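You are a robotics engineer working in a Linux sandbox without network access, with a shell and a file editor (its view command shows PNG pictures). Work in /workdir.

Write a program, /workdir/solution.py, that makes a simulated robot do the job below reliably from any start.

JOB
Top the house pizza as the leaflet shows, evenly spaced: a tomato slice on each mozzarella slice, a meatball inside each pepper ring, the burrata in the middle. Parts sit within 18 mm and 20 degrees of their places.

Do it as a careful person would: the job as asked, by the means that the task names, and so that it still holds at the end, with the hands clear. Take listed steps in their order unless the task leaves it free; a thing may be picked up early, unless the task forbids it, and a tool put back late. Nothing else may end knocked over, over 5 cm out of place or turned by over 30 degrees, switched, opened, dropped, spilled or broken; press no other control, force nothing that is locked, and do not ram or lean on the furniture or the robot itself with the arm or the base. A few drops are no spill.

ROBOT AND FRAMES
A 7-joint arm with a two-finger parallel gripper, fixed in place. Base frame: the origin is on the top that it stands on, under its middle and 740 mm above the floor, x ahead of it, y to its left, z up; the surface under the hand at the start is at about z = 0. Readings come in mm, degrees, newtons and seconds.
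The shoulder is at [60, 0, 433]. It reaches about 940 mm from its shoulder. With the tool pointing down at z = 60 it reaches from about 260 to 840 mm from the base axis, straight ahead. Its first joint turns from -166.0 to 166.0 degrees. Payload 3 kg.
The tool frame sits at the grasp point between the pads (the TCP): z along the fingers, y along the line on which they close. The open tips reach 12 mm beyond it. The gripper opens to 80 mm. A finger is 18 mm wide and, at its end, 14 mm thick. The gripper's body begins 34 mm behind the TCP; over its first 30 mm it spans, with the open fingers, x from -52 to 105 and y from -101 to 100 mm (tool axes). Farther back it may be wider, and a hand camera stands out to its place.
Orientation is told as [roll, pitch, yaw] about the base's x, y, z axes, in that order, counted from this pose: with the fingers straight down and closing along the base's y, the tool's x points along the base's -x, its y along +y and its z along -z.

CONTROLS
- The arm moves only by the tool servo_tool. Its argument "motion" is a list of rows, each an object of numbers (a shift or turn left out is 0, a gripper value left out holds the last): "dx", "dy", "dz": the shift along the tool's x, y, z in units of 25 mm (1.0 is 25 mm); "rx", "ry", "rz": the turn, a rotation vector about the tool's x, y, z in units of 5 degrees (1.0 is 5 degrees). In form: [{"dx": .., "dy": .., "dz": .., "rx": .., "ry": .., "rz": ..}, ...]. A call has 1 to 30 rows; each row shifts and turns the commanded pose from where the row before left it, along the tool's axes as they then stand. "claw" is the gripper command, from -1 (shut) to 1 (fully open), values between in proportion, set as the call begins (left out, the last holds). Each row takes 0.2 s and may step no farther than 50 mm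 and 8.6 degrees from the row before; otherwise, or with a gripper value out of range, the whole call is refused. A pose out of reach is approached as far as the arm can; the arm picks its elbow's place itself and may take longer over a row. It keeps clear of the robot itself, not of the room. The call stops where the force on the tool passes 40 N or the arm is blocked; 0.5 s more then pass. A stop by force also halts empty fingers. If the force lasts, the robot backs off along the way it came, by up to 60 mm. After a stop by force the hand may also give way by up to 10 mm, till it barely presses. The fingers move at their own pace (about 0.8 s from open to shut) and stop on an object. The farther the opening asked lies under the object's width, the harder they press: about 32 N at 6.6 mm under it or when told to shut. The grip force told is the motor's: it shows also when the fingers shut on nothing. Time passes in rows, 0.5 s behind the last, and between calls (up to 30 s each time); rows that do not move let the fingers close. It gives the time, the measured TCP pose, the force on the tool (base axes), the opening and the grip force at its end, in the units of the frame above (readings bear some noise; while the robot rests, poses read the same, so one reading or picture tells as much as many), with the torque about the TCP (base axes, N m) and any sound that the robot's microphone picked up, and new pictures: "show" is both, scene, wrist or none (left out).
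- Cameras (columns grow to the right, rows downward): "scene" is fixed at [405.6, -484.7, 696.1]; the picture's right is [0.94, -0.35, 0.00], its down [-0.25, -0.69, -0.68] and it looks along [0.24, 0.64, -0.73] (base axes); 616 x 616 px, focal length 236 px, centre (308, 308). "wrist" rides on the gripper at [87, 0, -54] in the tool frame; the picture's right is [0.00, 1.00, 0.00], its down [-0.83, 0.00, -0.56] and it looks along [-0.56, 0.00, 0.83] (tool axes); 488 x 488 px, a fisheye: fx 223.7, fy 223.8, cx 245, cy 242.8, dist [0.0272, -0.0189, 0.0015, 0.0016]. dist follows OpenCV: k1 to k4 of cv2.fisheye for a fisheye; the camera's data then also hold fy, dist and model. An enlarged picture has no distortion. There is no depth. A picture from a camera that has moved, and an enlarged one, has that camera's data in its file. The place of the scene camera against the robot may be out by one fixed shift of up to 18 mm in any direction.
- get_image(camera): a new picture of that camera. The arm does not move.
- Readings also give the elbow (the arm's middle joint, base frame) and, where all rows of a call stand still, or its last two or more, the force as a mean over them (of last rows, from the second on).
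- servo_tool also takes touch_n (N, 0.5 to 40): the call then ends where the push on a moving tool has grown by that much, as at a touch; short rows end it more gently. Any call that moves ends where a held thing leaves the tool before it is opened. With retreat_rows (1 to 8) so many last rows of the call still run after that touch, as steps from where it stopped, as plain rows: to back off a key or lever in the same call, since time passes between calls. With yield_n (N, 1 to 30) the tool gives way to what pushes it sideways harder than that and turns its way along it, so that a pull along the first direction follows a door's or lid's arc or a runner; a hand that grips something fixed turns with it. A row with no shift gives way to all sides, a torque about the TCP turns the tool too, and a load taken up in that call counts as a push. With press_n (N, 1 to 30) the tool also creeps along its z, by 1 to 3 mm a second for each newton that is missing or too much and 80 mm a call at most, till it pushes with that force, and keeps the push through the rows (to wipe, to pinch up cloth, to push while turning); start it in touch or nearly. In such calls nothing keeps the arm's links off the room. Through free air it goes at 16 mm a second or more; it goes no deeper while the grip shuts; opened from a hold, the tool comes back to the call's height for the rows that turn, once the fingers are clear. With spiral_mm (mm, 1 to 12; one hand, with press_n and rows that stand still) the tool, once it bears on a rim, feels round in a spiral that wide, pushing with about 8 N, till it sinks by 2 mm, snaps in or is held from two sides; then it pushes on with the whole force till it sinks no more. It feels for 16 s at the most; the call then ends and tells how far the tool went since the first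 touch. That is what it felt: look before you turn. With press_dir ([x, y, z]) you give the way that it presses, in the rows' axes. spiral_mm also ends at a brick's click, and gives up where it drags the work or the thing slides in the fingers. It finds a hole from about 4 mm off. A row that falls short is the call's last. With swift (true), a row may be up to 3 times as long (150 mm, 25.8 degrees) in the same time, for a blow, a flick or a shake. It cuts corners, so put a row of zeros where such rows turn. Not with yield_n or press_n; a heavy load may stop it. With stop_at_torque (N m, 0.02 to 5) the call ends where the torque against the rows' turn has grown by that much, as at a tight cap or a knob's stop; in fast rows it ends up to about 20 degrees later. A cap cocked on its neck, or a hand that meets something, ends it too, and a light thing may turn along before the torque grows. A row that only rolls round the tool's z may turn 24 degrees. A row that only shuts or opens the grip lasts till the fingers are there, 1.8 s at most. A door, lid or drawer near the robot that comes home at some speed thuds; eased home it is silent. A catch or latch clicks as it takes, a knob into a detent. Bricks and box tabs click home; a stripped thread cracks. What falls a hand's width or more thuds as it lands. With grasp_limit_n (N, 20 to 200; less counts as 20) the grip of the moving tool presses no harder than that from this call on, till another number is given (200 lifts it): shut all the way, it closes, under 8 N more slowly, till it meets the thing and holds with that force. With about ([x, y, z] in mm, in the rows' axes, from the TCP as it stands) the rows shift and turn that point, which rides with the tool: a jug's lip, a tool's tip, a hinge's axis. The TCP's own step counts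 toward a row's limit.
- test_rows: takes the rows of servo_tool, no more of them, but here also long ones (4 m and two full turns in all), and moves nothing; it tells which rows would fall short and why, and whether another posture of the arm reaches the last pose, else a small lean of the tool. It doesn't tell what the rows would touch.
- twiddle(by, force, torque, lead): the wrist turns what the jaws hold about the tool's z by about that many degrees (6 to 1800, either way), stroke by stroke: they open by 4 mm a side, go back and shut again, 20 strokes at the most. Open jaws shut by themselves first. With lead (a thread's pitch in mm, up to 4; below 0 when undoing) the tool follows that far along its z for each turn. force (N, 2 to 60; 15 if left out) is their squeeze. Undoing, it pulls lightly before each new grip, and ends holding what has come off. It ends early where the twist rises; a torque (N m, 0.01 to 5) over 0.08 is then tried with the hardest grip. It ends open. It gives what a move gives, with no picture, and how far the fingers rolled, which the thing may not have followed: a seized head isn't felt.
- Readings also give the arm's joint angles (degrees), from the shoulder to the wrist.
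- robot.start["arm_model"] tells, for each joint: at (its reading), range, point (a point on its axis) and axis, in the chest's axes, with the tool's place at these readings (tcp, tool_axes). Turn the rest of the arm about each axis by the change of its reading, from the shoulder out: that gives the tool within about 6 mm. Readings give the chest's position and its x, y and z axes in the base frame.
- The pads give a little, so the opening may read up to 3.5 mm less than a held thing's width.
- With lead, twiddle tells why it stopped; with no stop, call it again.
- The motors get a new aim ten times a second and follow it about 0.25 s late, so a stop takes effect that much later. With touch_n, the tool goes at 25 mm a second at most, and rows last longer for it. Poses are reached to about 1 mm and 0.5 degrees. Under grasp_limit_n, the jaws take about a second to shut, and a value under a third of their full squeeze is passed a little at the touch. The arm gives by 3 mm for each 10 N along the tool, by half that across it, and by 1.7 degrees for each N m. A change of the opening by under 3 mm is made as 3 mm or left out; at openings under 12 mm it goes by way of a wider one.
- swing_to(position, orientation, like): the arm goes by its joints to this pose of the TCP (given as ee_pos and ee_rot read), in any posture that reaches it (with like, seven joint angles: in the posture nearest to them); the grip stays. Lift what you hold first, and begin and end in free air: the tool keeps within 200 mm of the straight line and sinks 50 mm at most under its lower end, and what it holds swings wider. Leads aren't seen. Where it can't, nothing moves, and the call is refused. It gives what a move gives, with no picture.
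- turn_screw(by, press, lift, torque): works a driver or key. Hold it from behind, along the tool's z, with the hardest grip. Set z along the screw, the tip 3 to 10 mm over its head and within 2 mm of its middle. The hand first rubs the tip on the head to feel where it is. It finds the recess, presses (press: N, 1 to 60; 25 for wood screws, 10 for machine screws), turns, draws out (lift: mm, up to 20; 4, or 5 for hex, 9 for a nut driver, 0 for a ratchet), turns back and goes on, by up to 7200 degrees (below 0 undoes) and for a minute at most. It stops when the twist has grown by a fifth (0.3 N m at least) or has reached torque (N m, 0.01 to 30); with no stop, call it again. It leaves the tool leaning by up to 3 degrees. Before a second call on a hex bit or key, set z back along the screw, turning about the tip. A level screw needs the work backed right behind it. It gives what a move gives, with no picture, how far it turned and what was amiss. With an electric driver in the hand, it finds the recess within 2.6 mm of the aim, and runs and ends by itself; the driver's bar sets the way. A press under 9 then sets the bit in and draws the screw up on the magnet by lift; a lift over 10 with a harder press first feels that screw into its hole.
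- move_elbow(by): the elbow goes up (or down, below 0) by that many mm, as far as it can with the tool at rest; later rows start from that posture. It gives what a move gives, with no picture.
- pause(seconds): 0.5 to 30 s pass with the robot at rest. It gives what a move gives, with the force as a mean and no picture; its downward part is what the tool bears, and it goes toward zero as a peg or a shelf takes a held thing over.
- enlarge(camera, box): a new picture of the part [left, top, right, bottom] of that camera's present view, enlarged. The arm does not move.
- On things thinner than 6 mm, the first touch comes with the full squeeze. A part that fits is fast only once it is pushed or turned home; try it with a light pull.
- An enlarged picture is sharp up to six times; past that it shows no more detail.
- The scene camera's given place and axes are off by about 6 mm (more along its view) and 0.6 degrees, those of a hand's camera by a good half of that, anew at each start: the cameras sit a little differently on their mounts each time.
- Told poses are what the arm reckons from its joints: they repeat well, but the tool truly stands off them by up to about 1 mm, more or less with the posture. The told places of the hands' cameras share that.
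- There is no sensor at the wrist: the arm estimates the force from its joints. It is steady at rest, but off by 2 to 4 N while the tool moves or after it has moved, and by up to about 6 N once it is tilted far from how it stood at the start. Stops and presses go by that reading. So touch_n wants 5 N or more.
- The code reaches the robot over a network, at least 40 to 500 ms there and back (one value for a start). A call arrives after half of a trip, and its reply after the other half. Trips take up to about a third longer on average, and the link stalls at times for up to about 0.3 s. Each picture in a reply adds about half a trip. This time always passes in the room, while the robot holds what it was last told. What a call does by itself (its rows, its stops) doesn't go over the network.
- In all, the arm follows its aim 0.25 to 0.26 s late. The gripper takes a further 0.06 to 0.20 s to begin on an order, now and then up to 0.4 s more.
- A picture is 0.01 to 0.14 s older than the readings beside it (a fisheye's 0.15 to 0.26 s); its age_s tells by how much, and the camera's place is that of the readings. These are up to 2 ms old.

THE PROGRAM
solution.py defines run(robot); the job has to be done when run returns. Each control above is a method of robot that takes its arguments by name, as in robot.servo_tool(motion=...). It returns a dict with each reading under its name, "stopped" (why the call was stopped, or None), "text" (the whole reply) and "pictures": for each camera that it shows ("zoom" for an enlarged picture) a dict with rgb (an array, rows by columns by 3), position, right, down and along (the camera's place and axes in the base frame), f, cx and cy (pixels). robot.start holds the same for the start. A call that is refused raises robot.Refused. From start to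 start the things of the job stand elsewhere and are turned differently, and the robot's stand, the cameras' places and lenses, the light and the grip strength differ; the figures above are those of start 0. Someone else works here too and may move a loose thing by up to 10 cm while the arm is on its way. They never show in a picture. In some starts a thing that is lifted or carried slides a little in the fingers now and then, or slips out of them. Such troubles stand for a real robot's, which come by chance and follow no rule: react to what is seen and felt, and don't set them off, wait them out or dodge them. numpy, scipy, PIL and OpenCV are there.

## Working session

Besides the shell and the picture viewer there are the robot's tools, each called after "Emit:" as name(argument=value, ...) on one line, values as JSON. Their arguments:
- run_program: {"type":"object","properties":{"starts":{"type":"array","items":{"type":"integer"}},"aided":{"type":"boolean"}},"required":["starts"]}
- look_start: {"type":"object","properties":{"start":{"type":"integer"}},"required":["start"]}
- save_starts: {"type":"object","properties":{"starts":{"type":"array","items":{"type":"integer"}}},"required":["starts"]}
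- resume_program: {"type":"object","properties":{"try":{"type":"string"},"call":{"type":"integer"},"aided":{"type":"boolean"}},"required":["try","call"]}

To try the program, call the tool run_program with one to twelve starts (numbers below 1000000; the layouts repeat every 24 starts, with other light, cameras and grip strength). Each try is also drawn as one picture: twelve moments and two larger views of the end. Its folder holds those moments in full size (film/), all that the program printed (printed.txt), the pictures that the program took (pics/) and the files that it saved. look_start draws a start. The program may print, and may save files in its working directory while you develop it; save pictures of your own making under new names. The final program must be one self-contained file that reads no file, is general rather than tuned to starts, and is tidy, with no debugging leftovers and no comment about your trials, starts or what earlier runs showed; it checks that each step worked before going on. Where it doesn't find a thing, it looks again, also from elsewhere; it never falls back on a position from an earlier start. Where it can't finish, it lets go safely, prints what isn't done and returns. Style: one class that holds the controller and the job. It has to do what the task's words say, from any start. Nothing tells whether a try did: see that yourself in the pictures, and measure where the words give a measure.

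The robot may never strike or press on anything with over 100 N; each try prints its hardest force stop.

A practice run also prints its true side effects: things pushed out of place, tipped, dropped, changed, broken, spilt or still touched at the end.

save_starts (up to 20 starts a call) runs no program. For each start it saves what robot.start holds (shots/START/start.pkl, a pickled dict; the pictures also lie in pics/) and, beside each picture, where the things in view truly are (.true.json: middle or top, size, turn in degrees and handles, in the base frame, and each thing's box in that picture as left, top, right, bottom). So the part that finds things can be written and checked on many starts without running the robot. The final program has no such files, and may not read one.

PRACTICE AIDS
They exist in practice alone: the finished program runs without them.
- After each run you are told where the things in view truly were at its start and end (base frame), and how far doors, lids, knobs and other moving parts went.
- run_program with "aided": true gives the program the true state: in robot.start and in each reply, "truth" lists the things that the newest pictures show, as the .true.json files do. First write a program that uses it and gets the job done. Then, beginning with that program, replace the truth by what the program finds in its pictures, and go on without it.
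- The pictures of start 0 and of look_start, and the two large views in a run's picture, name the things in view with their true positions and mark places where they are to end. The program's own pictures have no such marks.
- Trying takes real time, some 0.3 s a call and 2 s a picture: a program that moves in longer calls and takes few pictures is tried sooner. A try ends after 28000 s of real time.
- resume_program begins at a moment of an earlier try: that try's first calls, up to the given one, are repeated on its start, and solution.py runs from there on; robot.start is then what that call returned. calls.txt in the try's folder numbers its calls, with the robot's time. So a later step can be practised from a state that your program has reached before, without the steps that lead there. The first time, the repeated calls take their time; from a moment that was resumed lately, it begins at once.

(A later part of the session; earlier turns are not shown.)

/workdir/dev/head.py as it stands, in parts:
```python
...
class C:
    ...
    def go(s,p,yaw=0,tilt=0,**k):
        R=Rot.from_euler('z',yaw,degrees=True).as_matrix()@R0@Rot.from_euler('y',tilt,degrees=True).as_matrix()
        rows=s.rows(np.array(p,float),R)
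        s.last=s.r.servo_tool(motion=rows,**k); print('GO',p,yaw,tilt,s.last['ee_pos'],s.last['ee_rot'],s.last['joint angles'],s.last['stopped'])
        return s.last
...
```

View /workdir/dev/m.png

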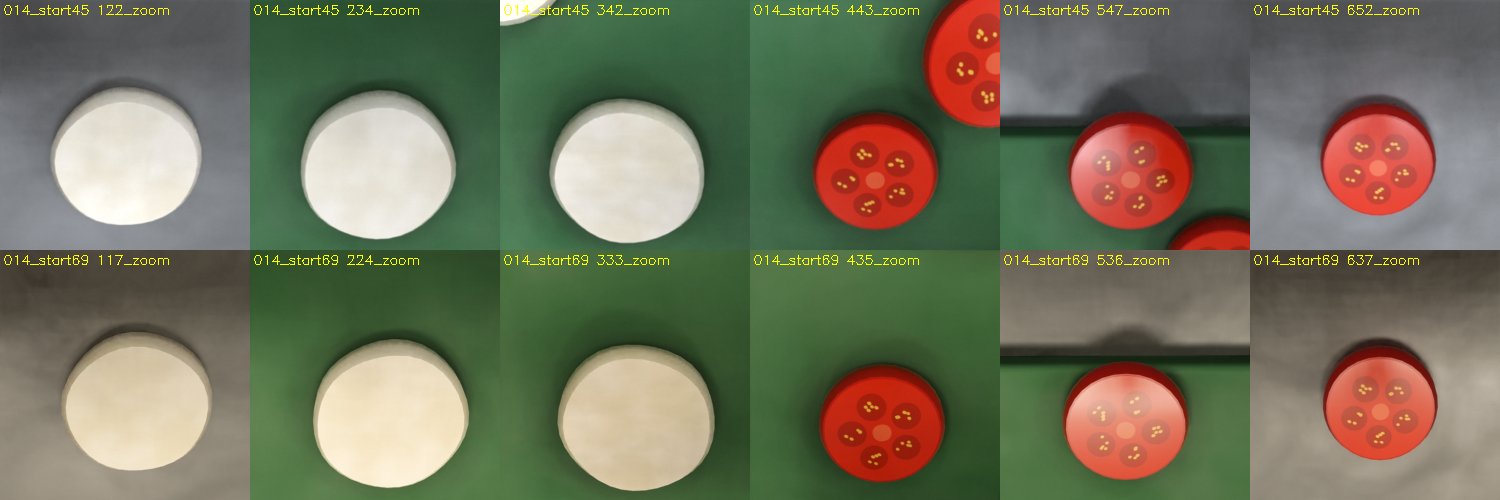

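```bash
cd /workdir; cat > dev/p_head.py <<'E'
"""Tops the house pizza in the leaflet's order: burrata, mozzarella, rings, tomatoes, meatballs.

Lengths are in mm and angles in degrees, in the robot's base frame. A pose is the array
(x, y, z, yaw, lean): the tool points down, turned by yaw, and leans about its closing axis
so that the hand camera rises.
"""
from collections import namedtuple
from types import SimpleNamespace

import cv2
import numpy as np
from scipy import ndimage, optimize
from scipy.spatial.transform import Rotation

# radius, height: the topping's size; tips: how high over its foot the fingertips take it;
# grip: the opening that holds it without harm; soft: it keeps a dent.
Kind = namedtuple("Kind", "radius height tips grip soft")
KINDS = {
    "burrata": Kind(25.0, 43.0, 11.0, 44.0, False),
    "mozzarella": Kind(27.0, 12.0, 2.0, 49.5, True),
    "ring": Kind(26.0, 13.0, 2.5, 46.0, False),
    "tomato": Kind(22.0, 10.0, 1.8, 39.5, True),
    "meatball": Kind(16.0, 27.0, 9.0, 26.5, False),
}

# The leaflet's steps: the topping, and its bearing from the plan's top (None is the middle).
STEPS = ([("burrata", None)]
         + [("mozzarella", a) for a in (0, 120, 240)] + [("ring", a) for a in (60, 180, 300)]
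         + [("tomato", a) for a in (0, 120, 240)] + [("meatball", a) for a in (60, 180, 300)])
BENEATH = {"tomato": "mozzarella", "meatball": "ring"}
PLAN_RADIUS = 72.0

BOARD_HALF, BOARD_TOP = np.array([330.0, 155.0]), 12.0
PAN_RADIUS, SAUCE_RADIUS, SAUCE_TOP, CRUST_TOP = 137.0, 107.0, 23.0, 29.0
SHEET_WIDTH, SHEET_LENGTH, SHEET_SLOPE, STAND_DEPTH = 420.0, 297.0, 63.0, 193.0

# The robot: its mounting plate, its arm in the plane of the elbow, and its hand.
PLATE_LOW, PLATE_HIGH = np.array([-220.0, -128.0, 60.0]), np.array([150.0, 222.0, 100.0])
SHOULDER = np.array([60.0, 0.0, 433.0])
UPPER_ARM, FOREARM, WRIST_BACK, WRIST_ASIDE = 326.6, 392.8, 207.0, 88.0
WRIST_SPAN = (238.0, 712.0)
YAW_SPAN = (-100.0, 192.0)
TIP, HALF_PAD, CAMERA_ASIDE = 12.0, 9.0, 87.0
TOOL_DOWN = np.diag([-1.0, 1.0, -1.0])
HOVER, SURVEY_HEIGHT = 85.0, 390.0


class Setback(Exception):
    """A step did not work out, and the job looks again before it goes on."""


class PizzaTopper:
    """The controller and the job."""

    def __init__(self, robot):
        self.robot = robot
        self.reading = robot.start
        self.board = None
        self.pizza = None
        self.leaflet = None
        self.things = []
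        self.held = None
        self.shell = self.hand_shell()
E
cat > dev/p_motion.py <<'E'

    # ---------------------------------------------------------------- geometry

    @staticmethod
    def heading(angle):
        """The level unit vector of a bearing."""
        angle = np.radians(angle)
        return np.stack([np.cos(angle), np.sin(angle)], -1)

    @staticmethod
    def wrap(angle, period=360.0):
        return (angle + period / 2) % period - period / 2

    @staticmethod
    def axes(poses):
        """The tool's axes (as columns) at one pose or at many."""
        poses = np.asarray(poses, float)
        turn = Rotation.from_euler("ZY", poses[..., 3:5] * [1, -1], degrees=True)
        return turn.as_matrix() @ TOOL_DOWN

    @staticmethod
    def bearing(points):
        """The bearing of points from the arm's first axis."""
        return np.degrees(np.arctan2(points[..., 1] - SHOULDER[1], points[..., 0] - SHOULDER[0]))

    def tool_frame(self):
        turn = Rotation.from_euler("xyz", self.reading["ee_rot"], degrees=True)
        return np.array(self.reading["ee_pos"], float), turn.as_matrix() @ TOOL_DOWN

    def pose(self):
        """The measured pose, with its yaw counted within the last joint's range."""
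        position, axes = self.tool_frame()
        middle = self.bearing(position) + np.mean(YAW_SPAN)
        yaw = np.degrees(np.arctan2(-axes[0, 1], axes[1, 1]))
        lean = np.degrees(np.arcsin(axes[2, 0]))
        return np.r_[position, middle + self.wrap(yaw - middle), lean]

    def backed_off(self, pose, distance):
        """The pose drawn back along the fingers."""
        return pose - np.r_[self.axes(pose)[:, 2] * distance, 0, 0]

    def on_board_axes(self, points, board=None):
        """Level coordinates along and across the board, from its middle."""
        board = self.board if board is None else board
        offset = points[..., :2] - board[:2]
        return np.stack([offset @ self.heading(board[2]), offset @ self.heading(board[2] + 90)], -1)

    @staticmethod
    def box_distance(excess):
        """The signed distance to a box, from how far each coordinate exceeds it."""
        return np.linalg.norm(np.maximum(excess, 0), axis=-1) + np.minimum(excess.max(-1), 0)

    def off_board(self, points, board=None):
        """How far points lie outside the board's outline (below 0 inside)."""
        return self.box_distance(np.abs(self.on_board_axes(points, board)) - BOARD_HALF)

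    def cylinder_distance(self, points, middle, radius, top):
        aside = np.hypot(points[..., 0] - middle[0], points[..., 1] - middle[1]) - radius
        return self.box_distance(np.stack([aside, points[..., 2] - top], -1))

    def leaflet_distance(self, points):
        """The distance to the wedge that the sheet and its stand fill."""
        origin, axes = self.leaflet
        along, back, up = np.moveaxis((points - origin) @ axes, -1, 0)
        run, rise = self.heading(SHEET_SLOPE)
        side = np.max([up * run - back * rise, -back, up - SHEET_LENGTH * rise,
                       back - STAND_DEPTH], axis=0)
        return self.box_distance(np.stack([side, np.abs(along) - SHEET_WIDTH / 2], -1))

    # ---------------------------------------------------------------- clearance

    @staticmethod
    def box_points(xs, ys, zs, spacing):
        """Points on the faces of a box."""
        lines = [np.linspace(a, b, int(np.ceil((b - a) / spacing)) + 1) for a, b in (xs, ys, zs)]
        grid = np.stack(np.meshgrid(*lines, indexing="ij"), -1)
        outer = np.ones(grid.shape[:3], bool)
        outer[1:-1, 1:-1, 1:-1] = False
        return grid[outer]

    def hand_shell(self):
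        """Points on the hand's body, rear block, camera and flange, in the tool frame."""
        body = self.box_points((-29, 29), (-102, 102), (-116, -35), 21)
        body[:, 0] *= np.interp(body[:, 2], (-116, -35), (1.0, 0.66))
        block = self.box_points((-52, -29), (-24, 24), (-84, -46), 24)
        camera = [(x, y, z) for y in (-14, 0, 14)
                  for x, z in ((75, -63), (94, -51), (109, -72), (89, -85), (55, -80))]
        flange = self.box_points((-44, 44), (-90, 90), (-170, -116), 45)
        return np.vstack([body, block, camera, flange])

    def hand_points(self, opening):
        """The shell, the fingers at this opening and the outline of what they hold."""
        finger = np.vstack([self.box_points((-HALF_PAD, HALF_PAD), (0, 14), (-6, TIP), 9),
                            self.box_points((-10, 10), (6, 26), (-34, -22), 20)])
        finger[:, 1] += opening / 2
        return np.vstack([self.shell, finger, finger * [1, -1, 1]])

    def wrist(self, poses):
        """Where the wrist's centre is when the elbow stands upright."""
        pointing = self.axes(poses)[..., 2]
        outward = np.concatenate([self.heading(self.bearing(poses)), 0 * poses[..., :1]], -1)
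        outward -= pointing * np.sum(outward * pointing, -1, keepdims=True)
        outward /= np.linalg.norm(outward, axis=-1, keepdims=True)
        return poses[..., :3] - WRIST_BACK * pointing - WRIST_ASIDE * outward

    def reach_margin(self, poses):
        """How far the poses lie within the arm's comfortable range (below 0 outside)."""
        span = np.linalg.norm(self.wrist(poses) - SHOULDER, axis=-1)
        yaw = poses[..., 3] - self.bearing(poses)
        return np.min([span - WRIST_SPAN[0], WRIST_SPAN[1] - span,
                       yaw - YAW_SPAN[0], YAW_SPAN[1] - yaw], axis=0)

    def ground_gap(self, points):
        """How far points stay off the table, the board and the pizza."""
        gaps = [points[..., 2]]
        if self.board is not None:
            excess = np.stack([self.off_board(points), points[..., 2] - BOARD_TOP], -1)
            gaps.append(self.box_distance(excess))
        if self.pizza is not None:
            radius = np.hypot(points[..., 0] - self.pizza[0], points[..., 1] - self.pizza[1])
            crust = np.abs(radius - (PAN_RADIUS + SAUCE_RADIUS) / 2) - (PAN_RADIUS - SAUCE_RADIUS) / 2
            gaps.append(self.box_distance(np.stack([crust, points[..., 2] - CRUST_TOP], -1)))
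            gaps.append(self.cylinder_distance(points, self.pizza, PAN_RADIUS, SAUCE_TOP))
        return np.min(gaps, axis=0)

    def obstacle_gap(self, points, ignore=()):
        """How far points stay off the plate, the leaflet and the toppings, beyond a margin."""
        gaps = [self.box_distance(np.maximum(PLATE_LOW - points, points - PLATE_HIGH)) - 9,
                self.cylinder_distance(points, SHOULDER, 85, 500) - 9]
        if self.leaflet is not None:
            gaps.append(self.leaflet_distance(points) - 10)
        for thing in self.things:
            if not any(thing is other for other in ignore):
                kind = KINDS[thing.kind]
                top = thing.centre[2] + kind.height / 2
                gaps.append(self.cylinder_distance(points, thing.centre, kind.radius, top) - 1.5)
        return np.min(gaps, axis=0)

    def clearance(self, poses, opening, ignore=(), load=None):
        """For each pose, the room that hand, wrist and load have (below 0: not enough)."""
        poses = np.atleast_2d(poses)
        local = self.hand_points(opening)
        if load is not None:
            local = np.vstack([local, load])
        points = poses[:, None, :3] + local @ self.axes(poses).transpose(0, 2, 1)
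        room = np.minimum(self.obstacle_gap(points, ignore).min(1), self.ground_gap(points).min(1) * 20 - 20)
        if self.leaflet is not None:
            room = np.minimum(room, self.leaflet_distance(self.wrist(poses)) - 75)
        return np.minimum(room, self.reach_margin(poses) * 5)

    # ---------------------------------------------------------------- moving

    @staticmethod
    def subdivide(waypoints, shift, turn):
        """Poses along a path, at most that shift and that turn apart."""
        poses = [waypoints[0]]
        for start, end in zip(waypoints, waypoints[1:]):
            change = end - start
            count = max(np.linalg.norm(change[:3]) / shift, np.linalg.norm(change[3:]) / turn, 1)
            poses += list(np.linspace(start, end, int(np.ceil(count)) + 1)[1:])
        return np.array(poses)

    def rows_to(self, poses):
        """The servo rows that lead from the measured pose through these poses."""
        position, axes = self.tool_frame()
        rows = []
        for pose in poses:
            target = self.axes(pose)
            shift = axes.T @ (pose[:3] - position) / 25
            turn = Rotation.from_matrix(axes.T @ target).as_rotvec(degrees=True) / 5
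            rows.append(dict(zip(("dx", "dy", "dz", "rx", "ry", "rz"), map(float, [*shift, *turn]))))
            position, axes = pose[:3], target
        return rows

    def servo(self, rows, **options):
        self.reading = self.robot.servo_tool(motion=rows, **options)
        return self.reading["stopped"] or ""

    def wait(self, seconds):
        self.reading = self.robot.pause(seconds=seconds)

    def set_opening(self, opening):
        self.servo([{}], claw=float(np.clip(opening / 40 - 1, -1, 1)))

    def move(self, goal, step=40.0, **options):
        """Goes straight to the goal; raises Setback if something is in the way or the load is lost."""
        for _ in range(6):
            poses = self.subdivide([self.pose(), goal], step, 7.0)[1:]
            stopped = self.servo(self.rows_to(poses[:30]), **options)
            if "left the tool" in stopped:
                self.check_hold()
            elif stopped and np.linalg.norm(self.pose()[:3] - goal[:3]) > 3:
                raise Setback(f"the move was stopped ({stopped})")
            elif len(poses) <= 30:
                return
        raise Setback("the move kept stopping")

    def route(self, start, goal):
        """The waypoints of a clear path, as direct and as low as can be; None if there is none."""
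        opening = self.reading["width"]
        load = None if self.held is None else self.held.outline
        ends = self.clearance(np.array([start, goal]), opening, load=load)
        needed = np.clip(ends.min() - 1, -15, 6)
        detours = []
        for lift in (0, 40, 100, 200, 300):
            for aside in (0, 70, 150, 250):
                for angle in range(0, 360 if aside else 1, 45):
                    for share in (0.5, 0.0, 1.0):
                        via = (start + goal) / 2 + np.r_[aside * self.heading(angle), lift, 0, 0]
                        via[3:] = start[3:] + share * (goal[3:] - start[3:])
                        detours.append((aside + 1.5 * lift + 30 * (share != 0.5), [start, via, goal]))
            height = min(start[2], goal[2]) + lift
            raised = [np.r_[end[:2], max(end[2], height), end[3:]] for end in (start, goal)]
            detours.append((1.5 * lift + 20, [start, *raised, goal]))
        detours.sort(key=lambda detour: detour[0])
        for path in [[start, goal]] + [path for _, path in detours]:
            if all(self.clearance(self.subdivide(path, shift, turn), opening, load=load).min() >= needed
                   for shift, turn in ((120, 60), (15, 7))):
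                return path[1:]
        return None

    def travel(self, goal):
        """Goes to the goal by a clear path."""
        path = self.route(self.pose(), goal)
        if path is None:
            raise Setback("there is no clear path")
        for waypoint in path:
            self.move(waypoint, step=40.0 if self.held is None else 28.0)
        self.right_elbow()

    def right_elbow(self):
        """Brings the elbow back up if it has wandered aside, since clearances assume it upright."""
        joints = self.reading["joint angles"]
        if abs(joints[2]) > 25:
            self.reading = self.robot.move_elbow(by=200)

    def creep(self, goal):
        """Goes the last stretch slowly and tells whether it arrived without touching anything."""
        poses = self.subdivide([self.pose(), goal], 2.5, 2.0)[1:]
        stopped = self.servo(self.rows_to(poses[:30]), touch_n=7)
        return np.linalg.norm(self.pose()[:3] - goal[:3]) < 2.5 or not stopped
E
```

```text
(no output)
```

```bash
cd /workdir; ls; ls dev; ls runs | tail -30; cat dev/p_head.py; cat dev/p_motion.py
```

```text
dev
pics
runs
shots
solution.py
start0
cam.py
head.py
leaflet.png
leaflet_plan.png
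m.png
mont.py
p_head.py
p_motion.py
rect.py
sheet.py
sheet_scene0.png
sheet_scene1.png
sheet_wrist0.png
sheet_wrist1.png
t1.py
t2.py
tr.py
002_start1
004_start5
005_start0
007_start0
008_start21
009_start21
010_start21
011_start21
011_start45
012_start45
013_start45
014_start45
014_start69
"""Tops the house pizza in the leaflet's order: burrata, mozzarella, rings, tomatoes, meatballs.

Lengths are in mm and angles in degrees, in the robot's base frame. A pose is the array
(x, y, z, yaw, lean): the tool points down, turned by yaw, and leans about its closing axis
so that the hand camera rises.
"""
from collections import namedtuple
from types import SimpleNamespace

import cv2
import numpy as np
from scipy import ndimage, optimize
from scipy.spatial.transform import Rotation

# radius, height: the topping's size; tips: how high over its foot the fingertips take it;
# grip: the opening that holds it without harm; soft: it keeps a dent.
Kind = namedtuple("Kind", "radius height tips grip soft")
KINDS = {
    "burrata": Kind(25.0, 43.0, 11.0, 44.0, False),
    "mozzarella": Kind(27.0, 12.0, 2.0, 49.5, True),
    "ring": Kind(26.0, 13.0, 2.5, 46.0, False),
    "tomato": Kind(22.0, 10.0, 1.8, 39.5, True),
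    "meatball": Kind(16.0, 27.0, 9.0, 26.5, False),
}

# The leaflet's steps: the topping, and its bearing from the plan's top (None is the middle).
STEPS = ([("burrata", None)]
         + [("mozzarella", a) for a in (0, 120, 240)] + [("ring", a) for a in (60, 180, 300)]
         + [("tomato", a) for a in (0, 120, 240)] + [("meatball", a) for a in (60, 180, 300)])
BENEATH = {"tomato": "mozzarella", "meatball": "ring"}
PLAN_RADIUS = 72.0

BOARD_HALF, BOARD_TOP = np.array([330.0, 155.0]), 12.0
PAN_RADIUS, SAUCE_RADIUS, SAUCE_TOP, CRUST_TOP = 137.0, 107.0, 23.0, 29.0
SHEET_WIDTH, SHEET_LENGTH, SHEET_SLOPE, STAND_DEPTH = 420.0, 297.0, 63.0, 193.0

# The robot: its mounting plate, its arm in the plane of the elbow, and its hand.
PLATE_LOW, PLATE_HIGH = np.array([-220.0, -128.0, 60.0]), np.array([150.0, 222.0, 100.0])
SHOULDER = np.array([60.0, 0.0, 433.0])
UPPER_ARM, FOREARM, WRIST_BACK, WRIST_ASIDE = 326.6, 392.8, 207.0, 88.0
WRIST_SPAN = (238.0, 712.0)
YAW_SPAN = (-100.0, 192.0)
TIP, HALF_PAD, CAMERA_ASIDE = 12.0, 9.0, 87.0
TOOL_DOWN = np.diag([-1.0, 1.0, -1.0])
HOVER, SURVEY_HEIGHT = 85.0, 390.0


class Setback(Exception):
    """A step did not work out, and the job looks again before it goes on."""


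class PizzaTopper:
    """The controller and the job."""

    def __init__(self, robot):
        self.robot = robot
        self.reading = robot.start
        self.board = None
        self.pizza = None
        self.leaflet = None
        self.things = []
        self.held = None
        self.shell = self.hand_shell()

    # ---------------------------------------------------------------- geometry

    @staticmethod
    def heading(angle):
        """The level unit vector of a bearing."""
        angle = np.radians(angle)
        return np.stack([np.cos(angle), np.sin(angle)], -1)

    @staticmethod
    def wrap(angle, period=360.0):
        return (angle + period / 2) % period - period / 2

    @staticmethod
    def axes(poses):
        """The tool's axes (as columns) at one pose or at many."""
        poses = np.asarray(poses, float)
        turn = Rotation.from_euler("ZY", poses[..., 3:5] * [1, -1], degrees=True)
        return turn.as_matrix() @ TOOL_DOWN

    @staticmethod
    def bearing(points):
        """The bearing of points from the arm's first axis."""
        return np.degrees(np.arctan2(points[..., 1] - SHOULDER[1], points[..., 0] - SHOULDER[0]))

    def tool_frame(self):
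        turn = Rotation.from_euler("xyz", self.reading["ee_rot"], degrees=True)
        return np.array(self.reading["ee_pos"], float), turn.as_matrix() @ TOOL_DOWN

    def pose(self):
        """The measured pose, with its yaw counted within the last joint's range."""
        position, axes = self.tool_frame()
        middle = self.bearing(position) + np.mean(YAW_SPAN)
        yaw = np.degrees(np.arctan2(-axes[0, 1], axes[1, 1]))
        lean = np.degrees(np.arcsin(axes[2, 0]))
        return np.r_[position, middle + self.wrap(yaw - middle), lean]

    def backed_off(self, pose, distance):
        """The pose drawn back along the fingers."""
        return pose - np.r_[self.axes(pose)[:, 2] * distance, 0, 0]

    def on_board_axes(self, points, board=None):
        """Level coordinates along and across the board, from its middle."""
        board = self.board if board is None else board
        offset = points[..., :2] - board[:2]
        return np.stack([offset @ self.heading(board[2]), offset @ self.heading(board[2] + 90)], -1)

    @staticmethod
    def box_distance(excess):
        """The signed distance to a box, from how far each coordinate exceeds it."""
        return np.linalg.norm(np.maximum(excess, 0), axis=-1) + np.minimum(excess.max(-1), 0)

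    def off_board(self, points, board=None):
        """How far points lie outside the board's outline (below 0 inside)."""
        return self.box_distance(np.abs(self.on_board_axes(points, board)) - BOARD_HALF)

    def cylinder_distance(self, points, middle, radius, top):
        aside = np.hypot(points[..., 0] - middle[0], points[..., 1] - middle[1]) - radius
        return self.box_distance(np.stack([aside, points[..., 2] - top], -1))

    def leaflet_distance(self, points):
        """The distance to the wedge that the sheet and its stand fill."""
        origin, axes = self.leaflet
        along, back, up = np.moveaxis((points - origin) @ axes, -1, 0)
        run, rise = self.heading(SHEET_SLOPE)
        side = np.max([up * run - back * rise, -back, up - SHEET_LENGTH * rise,
                       back - STAND_DEPTH], axis=0)
        return self.box_distance(np.stack([side, np.abs(along) - SHEET_WIDTH / 2], -1))

    # ---------------------------------------------------------------- clearance

    @staticmethod
    def box_points(xs, ys, zs, spacing):
        """Points on the faces of a box."""
        lines = [np.linspace(a, b, int(np.ceil((b - a) / spacing)) + 1) for a, b in (xs, ys, zs)]
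        grid = np.stack(np.meshgrid(*lines, indexing="ij"), -1)
        outer = np.ones(grid.shape[:3], bool)
        outer[1:-1, 1:-1, 1:-1] = False
        return grid[outer]

    def hand_shell(self):
        """Points on the hand's body, rear block, camera and flange, in the tool frame."""
        body = self.box_points((-29, 29), (-102, 102), (-116, -35), 21)
        body[:, 0] *= np.interp(body[:, 2], (-116, -35), (1.0, 0.66))
        block = self.box_points((-52, -29), (-24, 24), (-84, -46), 24)
        camera = [(x, y, z) for y in (-14, 0, 14)
                  for x, z in ((75, -63), (94, -51), (109, -72), (89, -85), (55, -80))]
        flange = self.box_points((-44, 44), (-90, 90), (-170, -116), 45)
        return np.vstack([body, block, camera, flange])

    def hand_points(self, opening):
        """The shell, the fingers at this opening and the outline of what they hold."""
        finger = np.vstack([self.box_points((-HALF_PAD, HALF_PAD), (0, 14), (-6, TIP), 9),
                            self.box_points((-10, 10), (6, 26), (-34, -22), 20)])
        finger[:, 1] += opening / 2
        return np.vstack([self.shell, finger, finger * [1, -1, 1]])

    def wrist(self, poses):
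        """Where the wrist's centre is when the elbow stands upright."""
        pointing = self.axes(poses)[..., 2]
        outward = np.concatenate([self.heading(self.bearing(poses)), 0 * poses[..., :1]], -1)
        outward -= pointing * np.sum(outward * pointing, -1, keepdims=True)
        outward /= np.linalg.norm(outward, axis=-1, keepdims=True)
        return poses[..., :3] - WRIST_BACK * pointing - WRIST_ASIDE * outward

    def reach_margin(self, poses):
        """How far the poses lie within the arm's comfortable range (below 0 outside)."""
        span = np.linalg.norm(self.wrist(poses) - SHOULDER, axis=-1)
        yaw = poses[..., 3] - self.bearing(poses)
        return np.min([span - WRIST_SPAN[0], WRIST_SPAN[1] - span,
                       yaw - YAW_SPAN[0], YAW_SPAN[1] - yaw], axis=0)

    def ground_gap(self, points):
        """How far points stay off the table, the board and the pizza."""
        gaps = [points[..., 2]]
        if self.board is not None:
            excess = np.stack([self.off_board(points), points[..., 2] - BOARD_TOP], -1)
            gaps.append(self.box_distance(excess))
        if self.pizza is not None:
            radius = np.hypot(points[..., 0] - self.pizza[0], points[..., 1] - self.pizza[1])
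            crust = np.abs(radius - (PAN_RADIUS + SAUCE_RADIUS) / 2) - (PAN_RADIUS - SAUCE_RADIUS) / 2
            gaps.append(self.box_distance(np.stack([crust, points[..., 2] - CRUST_TOP], -1)))
            gaps.append(self.cylinder_distance(points, self.pizza, PAN_RADIUS, SAUCE_TOP))
        return np.min(gaps, axis=0)

    def obstacle_gap(self, points, ignore=()):
        """How far points stay off the plate, the leaflet and the toppings, beyond a margin."""
        gaps = [self.box_distance(np.maximum(PLATE_LOW - points, points - PLATE_HIGH)) - 9,
                self.cylinder_distance(points, SHOULDER, 85, 500) - 9]
        if self.leaflet is not None:
            gaps.append(self.leaflet_distance(points) - 10)
        for thing in self.things:
            if not any(thing is other for other in ignore):
                kind = KINDS[thing.kind]
                top = thing.centre[2] + kind.height / 2
                gaps.append(self.cylinder_distance(points, thing.centre, kind.radius, top) - 1.5)
        return np.min(gaps, axis=0)

    def clearance(self, poses, opening, ignore=(), load=None):
        """For each pose, the room that hand, wrist and load have (below 0: not enough)."""
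        poses = np.atleast_2d(poses)
        local = self.hand_points(opening)
        if load is not None:
            local = np.vstack([local, load])
        points = poses[:, None, :3] + local @ self.axes(poses).transpose(0, 2, 1)
        room = np.minimum(self.obstacle_gap(points, ignore).min(1), self.ground_gap(points).min(1) * 20 - 20)
        if self.leaflet is not None:
            room = np.minimum(room, self.leaflet_distance(self.wrist(poses)) - 75)
        return np.minimum(room, self.reach_margin(poses) * 5)

    # ---------------------------------------------------------------- moving

    @staticmethod
    def subdivide(waypoints, shift, turn):
        """Poses along a path, at most that shift and that turn apart."""
        poses = [waypoints[0]]
        for start, end in zip(waypoints, waypoints[1:]):
            change = end - start
            count = max(np.linalg.norm(change[:3]) / shift, np.linalg.norm(change[3:]) / turn, 1)
            poses += list(np.linspace(start, end, int(np.ceil(count)) + 1)[1:])
        return np.array(poses)

    def rows_to(self, poses):
        """The servo rows that lead from the measured pose through these poses."""
        position, axes = self.tool_frame()
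        rows = []
        for pose in poses:
            target = self.axes(pose)
            shift = axes.T @ (pose[:3] - position) / 25
            turn = Rotation.from_matrix(axes.T @ target).as_rotvec(degrees=True) / 5
            rows.append(dict(zip(("dx", "dy", "dz", "rx", "ry", "rz"), map(float, [*shift, *turn]))))
            position, axes = pose[:3], target
        return rows

    def servo(self, rows, **options):
        self.reading = self.robot.servo_tool(motion=rows, **options)
        return self.reading["stopped"] or ""

    def wait(self, seconds):
        self.reading = self.robot.pause(seconds=seconds)

    def set_opening(self, opening):
        self.servo([{}], claw=float(np.clip(opening / 40 - 1, -1, 1)))

    def move(self, goal, step=40.0, **options):
        """Goes straight to the goal; raises Setback if something is in the way or the load is lost."""
        for _ in range(6):
            poses = self.subdivide([self.pose(), goal], step, 7.0)[1:]
            stopped = self.servo(self.rows_to(poses[:30]), **options)
            if "left the tool" in stopped:
                self.check_hold()
            elif stopped and np.linalg.norm(self.pose()[:3] - goal[:3]) > 3:
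                raise Setback(f"the move was stopped ({stopped})")
            elif len(poses) <= 30:
                return
        raise Setback("the move kept stopping")

    def route(self, start, goal):
        """The waypoints of a clear path, as direct and as low as can be; None if there is none."""
        opening = self.reading["width"]
        load = None if self.held is None else self.held.outline
        ends = self.clearance(np.array([start, goal]), opening, load=load)
        needed = np.clip(ends.min() - 1, -15, 6)
        detours = []
        for lift in (0, 40, 100, 200, 300):
            for aside in (0, 70, 150, 250):
                for angle in range(0, 360 if aside else 1, 45):
                    for share in (0.5, 0.0, 1.0):
                        via = (start + goal) / 2 + np.r_[aside * self.heading(angle), lift, 0, 0]
                        via[3:] = start[3:] + share * (goal[3:] - start[3:])
                        detours.append((aside + 1.5 * lift + 30 * (share != 0.5), [start, via, goal]))
            height = min(start[2], goal[2]) + lift
            raised = [np.r_[end[:2], max(end[2], height), end[3:]] for end in (start, goal)]
            detours.append((1.5 * lift + 20, [start, *raised, goal]))
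        detours.sort(key=lambda detour: detour[0])
        for path in [[start, goal]] + [path for _, path in detours]:
            if all(self.clearance(self.subdivide(path, shift, turn), opening, load=load).min() >= needed
                   for shift, turn in ((120, 60), (15, 7))):
                return path[1:]
        return None

    def travel(self, goal):
        """Goes to the goal by a clear path."""
        path = self.route(self.pose(), goal)
        if path is None:
            raise Setback("there is no clear path")
        for waypoint in path:
            self.move(waypoint, step=40.0 if self.held is None else 28.0)
        self.right_elbow()

    def right_elbow(self):
        """Brings the elbow back up if it has wandered aside, since clearances assume it upright."""
        joints = self.reading["joint angles"]
        if abs(joints[2]) > 25:
            self.reading = self.robot.move_elbow(by=200)

    def creep(self, goal):
        """Goes the last stretch slowly and tells whether it arrived without touching anything."""
        poses = self.subdivide([self.pose(), goal], 2.5, 2.0)[1:]
        stopped = self.servo(self.rows_to(poses[:30]), touch_n=7)
        return np.linalg.norm(self.pose()[:3] - goal[:3]) < 2.5 or not stopped
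```

```bash
cd /workdir; cat dev/cam.py; cat dev/mont.py; cat dev/head.py; cat dev/tr.py; ls shots/0 shots/0/pics; python3 -c "
import pickle
s=pickle.load(open('shots/0/start.pkl','rb'))
for k,v in s.items():
    if k=='pictures':
        for c,p in v.items(): print(c,{a:(b if a!='rgb' else b.shape) for a,b in p.items()})
    else: print(k,v)
"
```

```text
import numpy as np, json, cv2
def load(path):
    path=path.replace('.png','')
    c=json.load(open(path+'.json')); c={k:(np.array(v) if isinstance(v,list) else v) for k,v in c.items()}
    c['rgb']=cv2.imread(path+'.png')[:,:,::-1].copy(); return c
def proj(c,P):
    P=np.asarray(P,float); d=P-c['position']; x=d@c['right']; y=d@c['down']; z=d@c['along']
    if c.get('model')=='fisheye':
        r=np.hypot(x,y)+1e-9; t=np.arctan2(r,z); k=c['dist']; t2=t*t
        td=t*(1+t2*(k[0]+t2*(k[1]+t2*(k[2]+t2*k[3]))))
        return np.stack([c['cx']+c['f']*td*x/r,c['cy']+c['fy']*td*y/r],-1)
    return np.stack([c['cx']+c['f']*x/z,c['cy']+c['f']*y/z],-1)
def ray(c,uv):
    uv=np.asarray(uv,float); x=(uv[...,0]-c['cx'])/c['f']; y=(uv[...,1]-c['cy'])/c.get('fy',c['f']); z=np.ones_like(x)
    if c.get('model')=='fisheye':
        td=np.hypot(x,y)+1e-9; t=td.copy(); k=c['dist']
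        for _ in range(8):
            t2=t*t; t=td/(1+t2*(k[0]+t2*(k[1]+t2*(k[2]+t2*k[3]))))
        x,y,z=x/td*np.sin(t),y/td*np.sin(t),np.cos(t)
    d=x[...,None]*c['right']+y[...,None]*c['down']+z[...,None]*c['along']
    return d/np.linalg.norm(d,axis=-1,keepdims=True)
def onplane(c,uv,z):
    d=ray(c,uv); return c['position']+d*((z-c['position'][2])/d[...,2])[...,None]
def tri(obs):
    A=np.zeros((3,3)); b=np.zeros(3)
    for c,uv in obs:
        d=ray(c,uv); M=np.eye(3)-np.outer(d,d); A+=M; b+=M@c['position']
    p=np.linalg.solve(A,b); return p.round(0),[np.round(np.linalg.norm(proj(c,p)-uv),1) for c,uv in obs]
import sys,cv2,numpy as np
out=sys.argv[1]; cols=int(sys.argv[2]); size=int(sys.argv[3]); fs=sys.argv[4:]
ims=[]
for f in fs:
    im=cv2.imread(f); im=cv2.resize(im,(size,size),interpolation=cv2.INTER_AREA if im.shape[0]>size else cv2.INTER_CUBIC)
    p=f.split('/'); cv2.putText(im,(p[1] if len(p)>2 else '')[-12:]+' '+p[-1][:-4],(3,14),0,0.45,(0,255,255),1); ims.append(im)
while len(ims)%cols: ims.append(np.zeros_like(ims[0]))
cv2.imwrite(out,np.vstack([np.hstack(ims[i:i+cols]) for i in range(0,len(ims),cols)]))
import numpy as np, pickle
from scipy.spatial.transform import Rotation as Rot
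R0=np.diag([-1.,1,-1])
class C:
    def __init__(s,robot):
        s.r=robot; s.last=robot.start; s.p=np.array(s.last['ee_pos'],float); s.R=s.rot(s.last['ee_rot'])
    def rot(s,e): return Rot.from_euler('xyz',e,degrees=True).as_matrix()@R0
    def rows(s,p,R,step=45,turn=8):
        p0=np.array(s.last['ee_pos'],float); Ra=s.rot(s.last['ee_rot'])
        rv=Rot.from_matrix(Ra.T@R).as_rotvec()
        n=int(max(1,np.ceil(np.linalg.norm(p-p0)/step),np.ceil(np.degrees(np.linalg.norm(rv))/turn)))
        out=[]
        for i in range(n):
            Ri=Ra@Rot.from_rotvec(rv*i/n).as_matrix()
            d=Ri.T@(p-p0)/n/25; w=np.degrees(rv)/n/5
            out.append(dict(dx=d[0],dy=d[1],dz=d[2],rx=w[0],ry=w[1],rz=w[2]))
        return out
    def go(s,p,yaw=0,tilt=0,**k):
        R=Rot.from_euler('z',yaw,degrees=True).as_matrix()@R0@Rot.from_euler('y',tilt,degrees=True).as_matrix()
        rows=s.rows(np.array(p,float),R)
        s.last=s.r.servo_tool(motion=rows,**k); print('GO',p,yaw,tilt,s.last['ee_pos'],s.last['ee_rot'],s.last['joint angles'],s.last['stopped'])
        return s.last
    def zoom(s,pt,half):
        c=s.r.start['pictures']['scene']; d=np.array(pt)-c['position']; z=d@c['along']
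        u=c['cx']+c['f']*(d@c['right'])/z; v=c['cy']+c['f']*(d@c['down'])/z; h=half*c['f']/z
        return s.r.enlarge(camera='scene',box=[int(max(0,u-h)),int(max(0,v-h)),int(min(616,u+h)),int(min(616,v+h))])
import json,pickle,sys
for s in map(int,sys.argv[1:]):
    st=pickle.load(open(f'shots/{s}/start.pkl','rb'))
    T={}
    for cam in ['scene','wrist']:
        for t in json.load(open(f'shots/{s}/pics/000_{cam}.true.json'))['things']:
            T[(t['name'],tuple(t['centre']))]=t
    print('==',s,st['ee_pos'],'cam',st['pictures']['scene']['position'],st['pictures']['scene']['f'], ' | '.join(f"{n.split()[-1][:4]} {tuple(int(x) for x in c)}"+(f" y{t.get('yaw')} t{t.get('tilt')}" if 'leaf' in n or t.get('tilt') else '') for (n,c),t in T.items() if 'leaf' in n or t.get('tilt') or ('mozz' in n)))
shots/0:
pics
start.pkl

shots/0/pics:
000_scene.json
000_scene.png
000_scene.true.json
000_wrist.json
000_wrist.png
000_wrist.true.json
stopped None
text time_s: 0.0
ee_pos: [212.5, 436.3, 259.0]
ee_rot: [0.0, 0.0, 0.0]
contact_force: [0.0, 0.0, 0.0]
torque: [0.0, 0.0, 0.0]
width: 80.1
grasp_force: 0.1
joint angles: [70.6, 2.8, 0.1, 144.6, 0.0, 32.6, 70.8]
elbow: [92.0, 92.0, 744.9]
chest position: [0.0, 0.0, 433.0]
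chest axes: [[1.0, -0.0002, 0.0], [0.0002, 1.0, 0.0], [0.0, 0.0, 1.0]]
time_s 0.0
ee_pos [212.5, 436.3, 259.0]
ee_rot [0.0, 0.0, 0.0]
contact_force [0.0, 0.0, 0.0]
torque [0.0, 0.0, 0.0]
width 80.1
grasp_force 0.1
joint angles [70.6, 2.8, 0.1, 144.6, 0.0, 32.6, 70.8]
elbow [92.0, 92.0, 744.9]
chest position [0.0, 0.0, 433.0]
chest axes [[1.0, -0.0002, 0.0], [0.0002, 1.0, 0.0], [0.0, 0.0, 1.0]]
scene {'position': array([ 405.6, -484.7,  696.1]), 'right': array([ 0.9382, -0.346 ,  0.    ]), 'down': array([-0.2527, -0.6853, -0.683 ]), 'along': array([ 0.2363,  0.6408, -0.7304]), 'f': 236.4, 'cx': 308.0, 'cy': 308.0, 'age_s': 0.034, 'rgb': (616, 616, 3)}
wrist {'position': array([126. , 435.4, 312.2]), 'right': array([-1.e-04,  1.e+00, -1.e-03]), 'down': array([8.266e-01, 7.000e-04, 5.627e-01]), 'along': array([ 5.627e-01, -7.000e-04, -8.266e-01]), 'f': 223.7, 'cx': 245.0, 'cy': 242.8, 'fy': 223.8, 'dist': array([ 0.0272, -0.0189,  0.0015,  0.0016]), 'model': 'fisheye', 'age_s': 0.191, 'rgb': (488, 488, 3)}
arm_model {'at': [70.61, 2.76, 0.14, 144.63, 0.0, 32.58, 70.75], 'range': [[-164.0, 164.0], [-99.0, 99.0], [-164.0, 164.0], [6.0, 174.0], [-164.0, 164.0], [-33.0, 179.0], [-209.0, 119.0]], 'point': [[60.0, 0.0, 0.0], [60.0, 0.0, 0.0], [65.1, 14.4, 315.7], [92.2, 92.1, 311.7], [183.4, 353.1, 32.7], [183.4, 353.1, 32.7], [212.4, 436.2, -74.3]], 'axis': [[0.0, 0.0, 1.0], [-0.9433, 0.3321, 0.0], [0.016, 0.0454, 0.9988], [-0.944, 0.3298, 0.0001], [0.1776, 0.5088, -0.8424], [-0.944, 0.3299, 0.0001], [0.0, 0.0005, -1.0]], 'slides': [False, False, False, False, False, False, False], 'tcp': [212.4, 436.3, -174.3], 'tool_axes': [[-1.0, 0.0002, 0.0], [0.0002, 1.0, 0.0005], [0.0, 0.0005, -1.0]]}
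```

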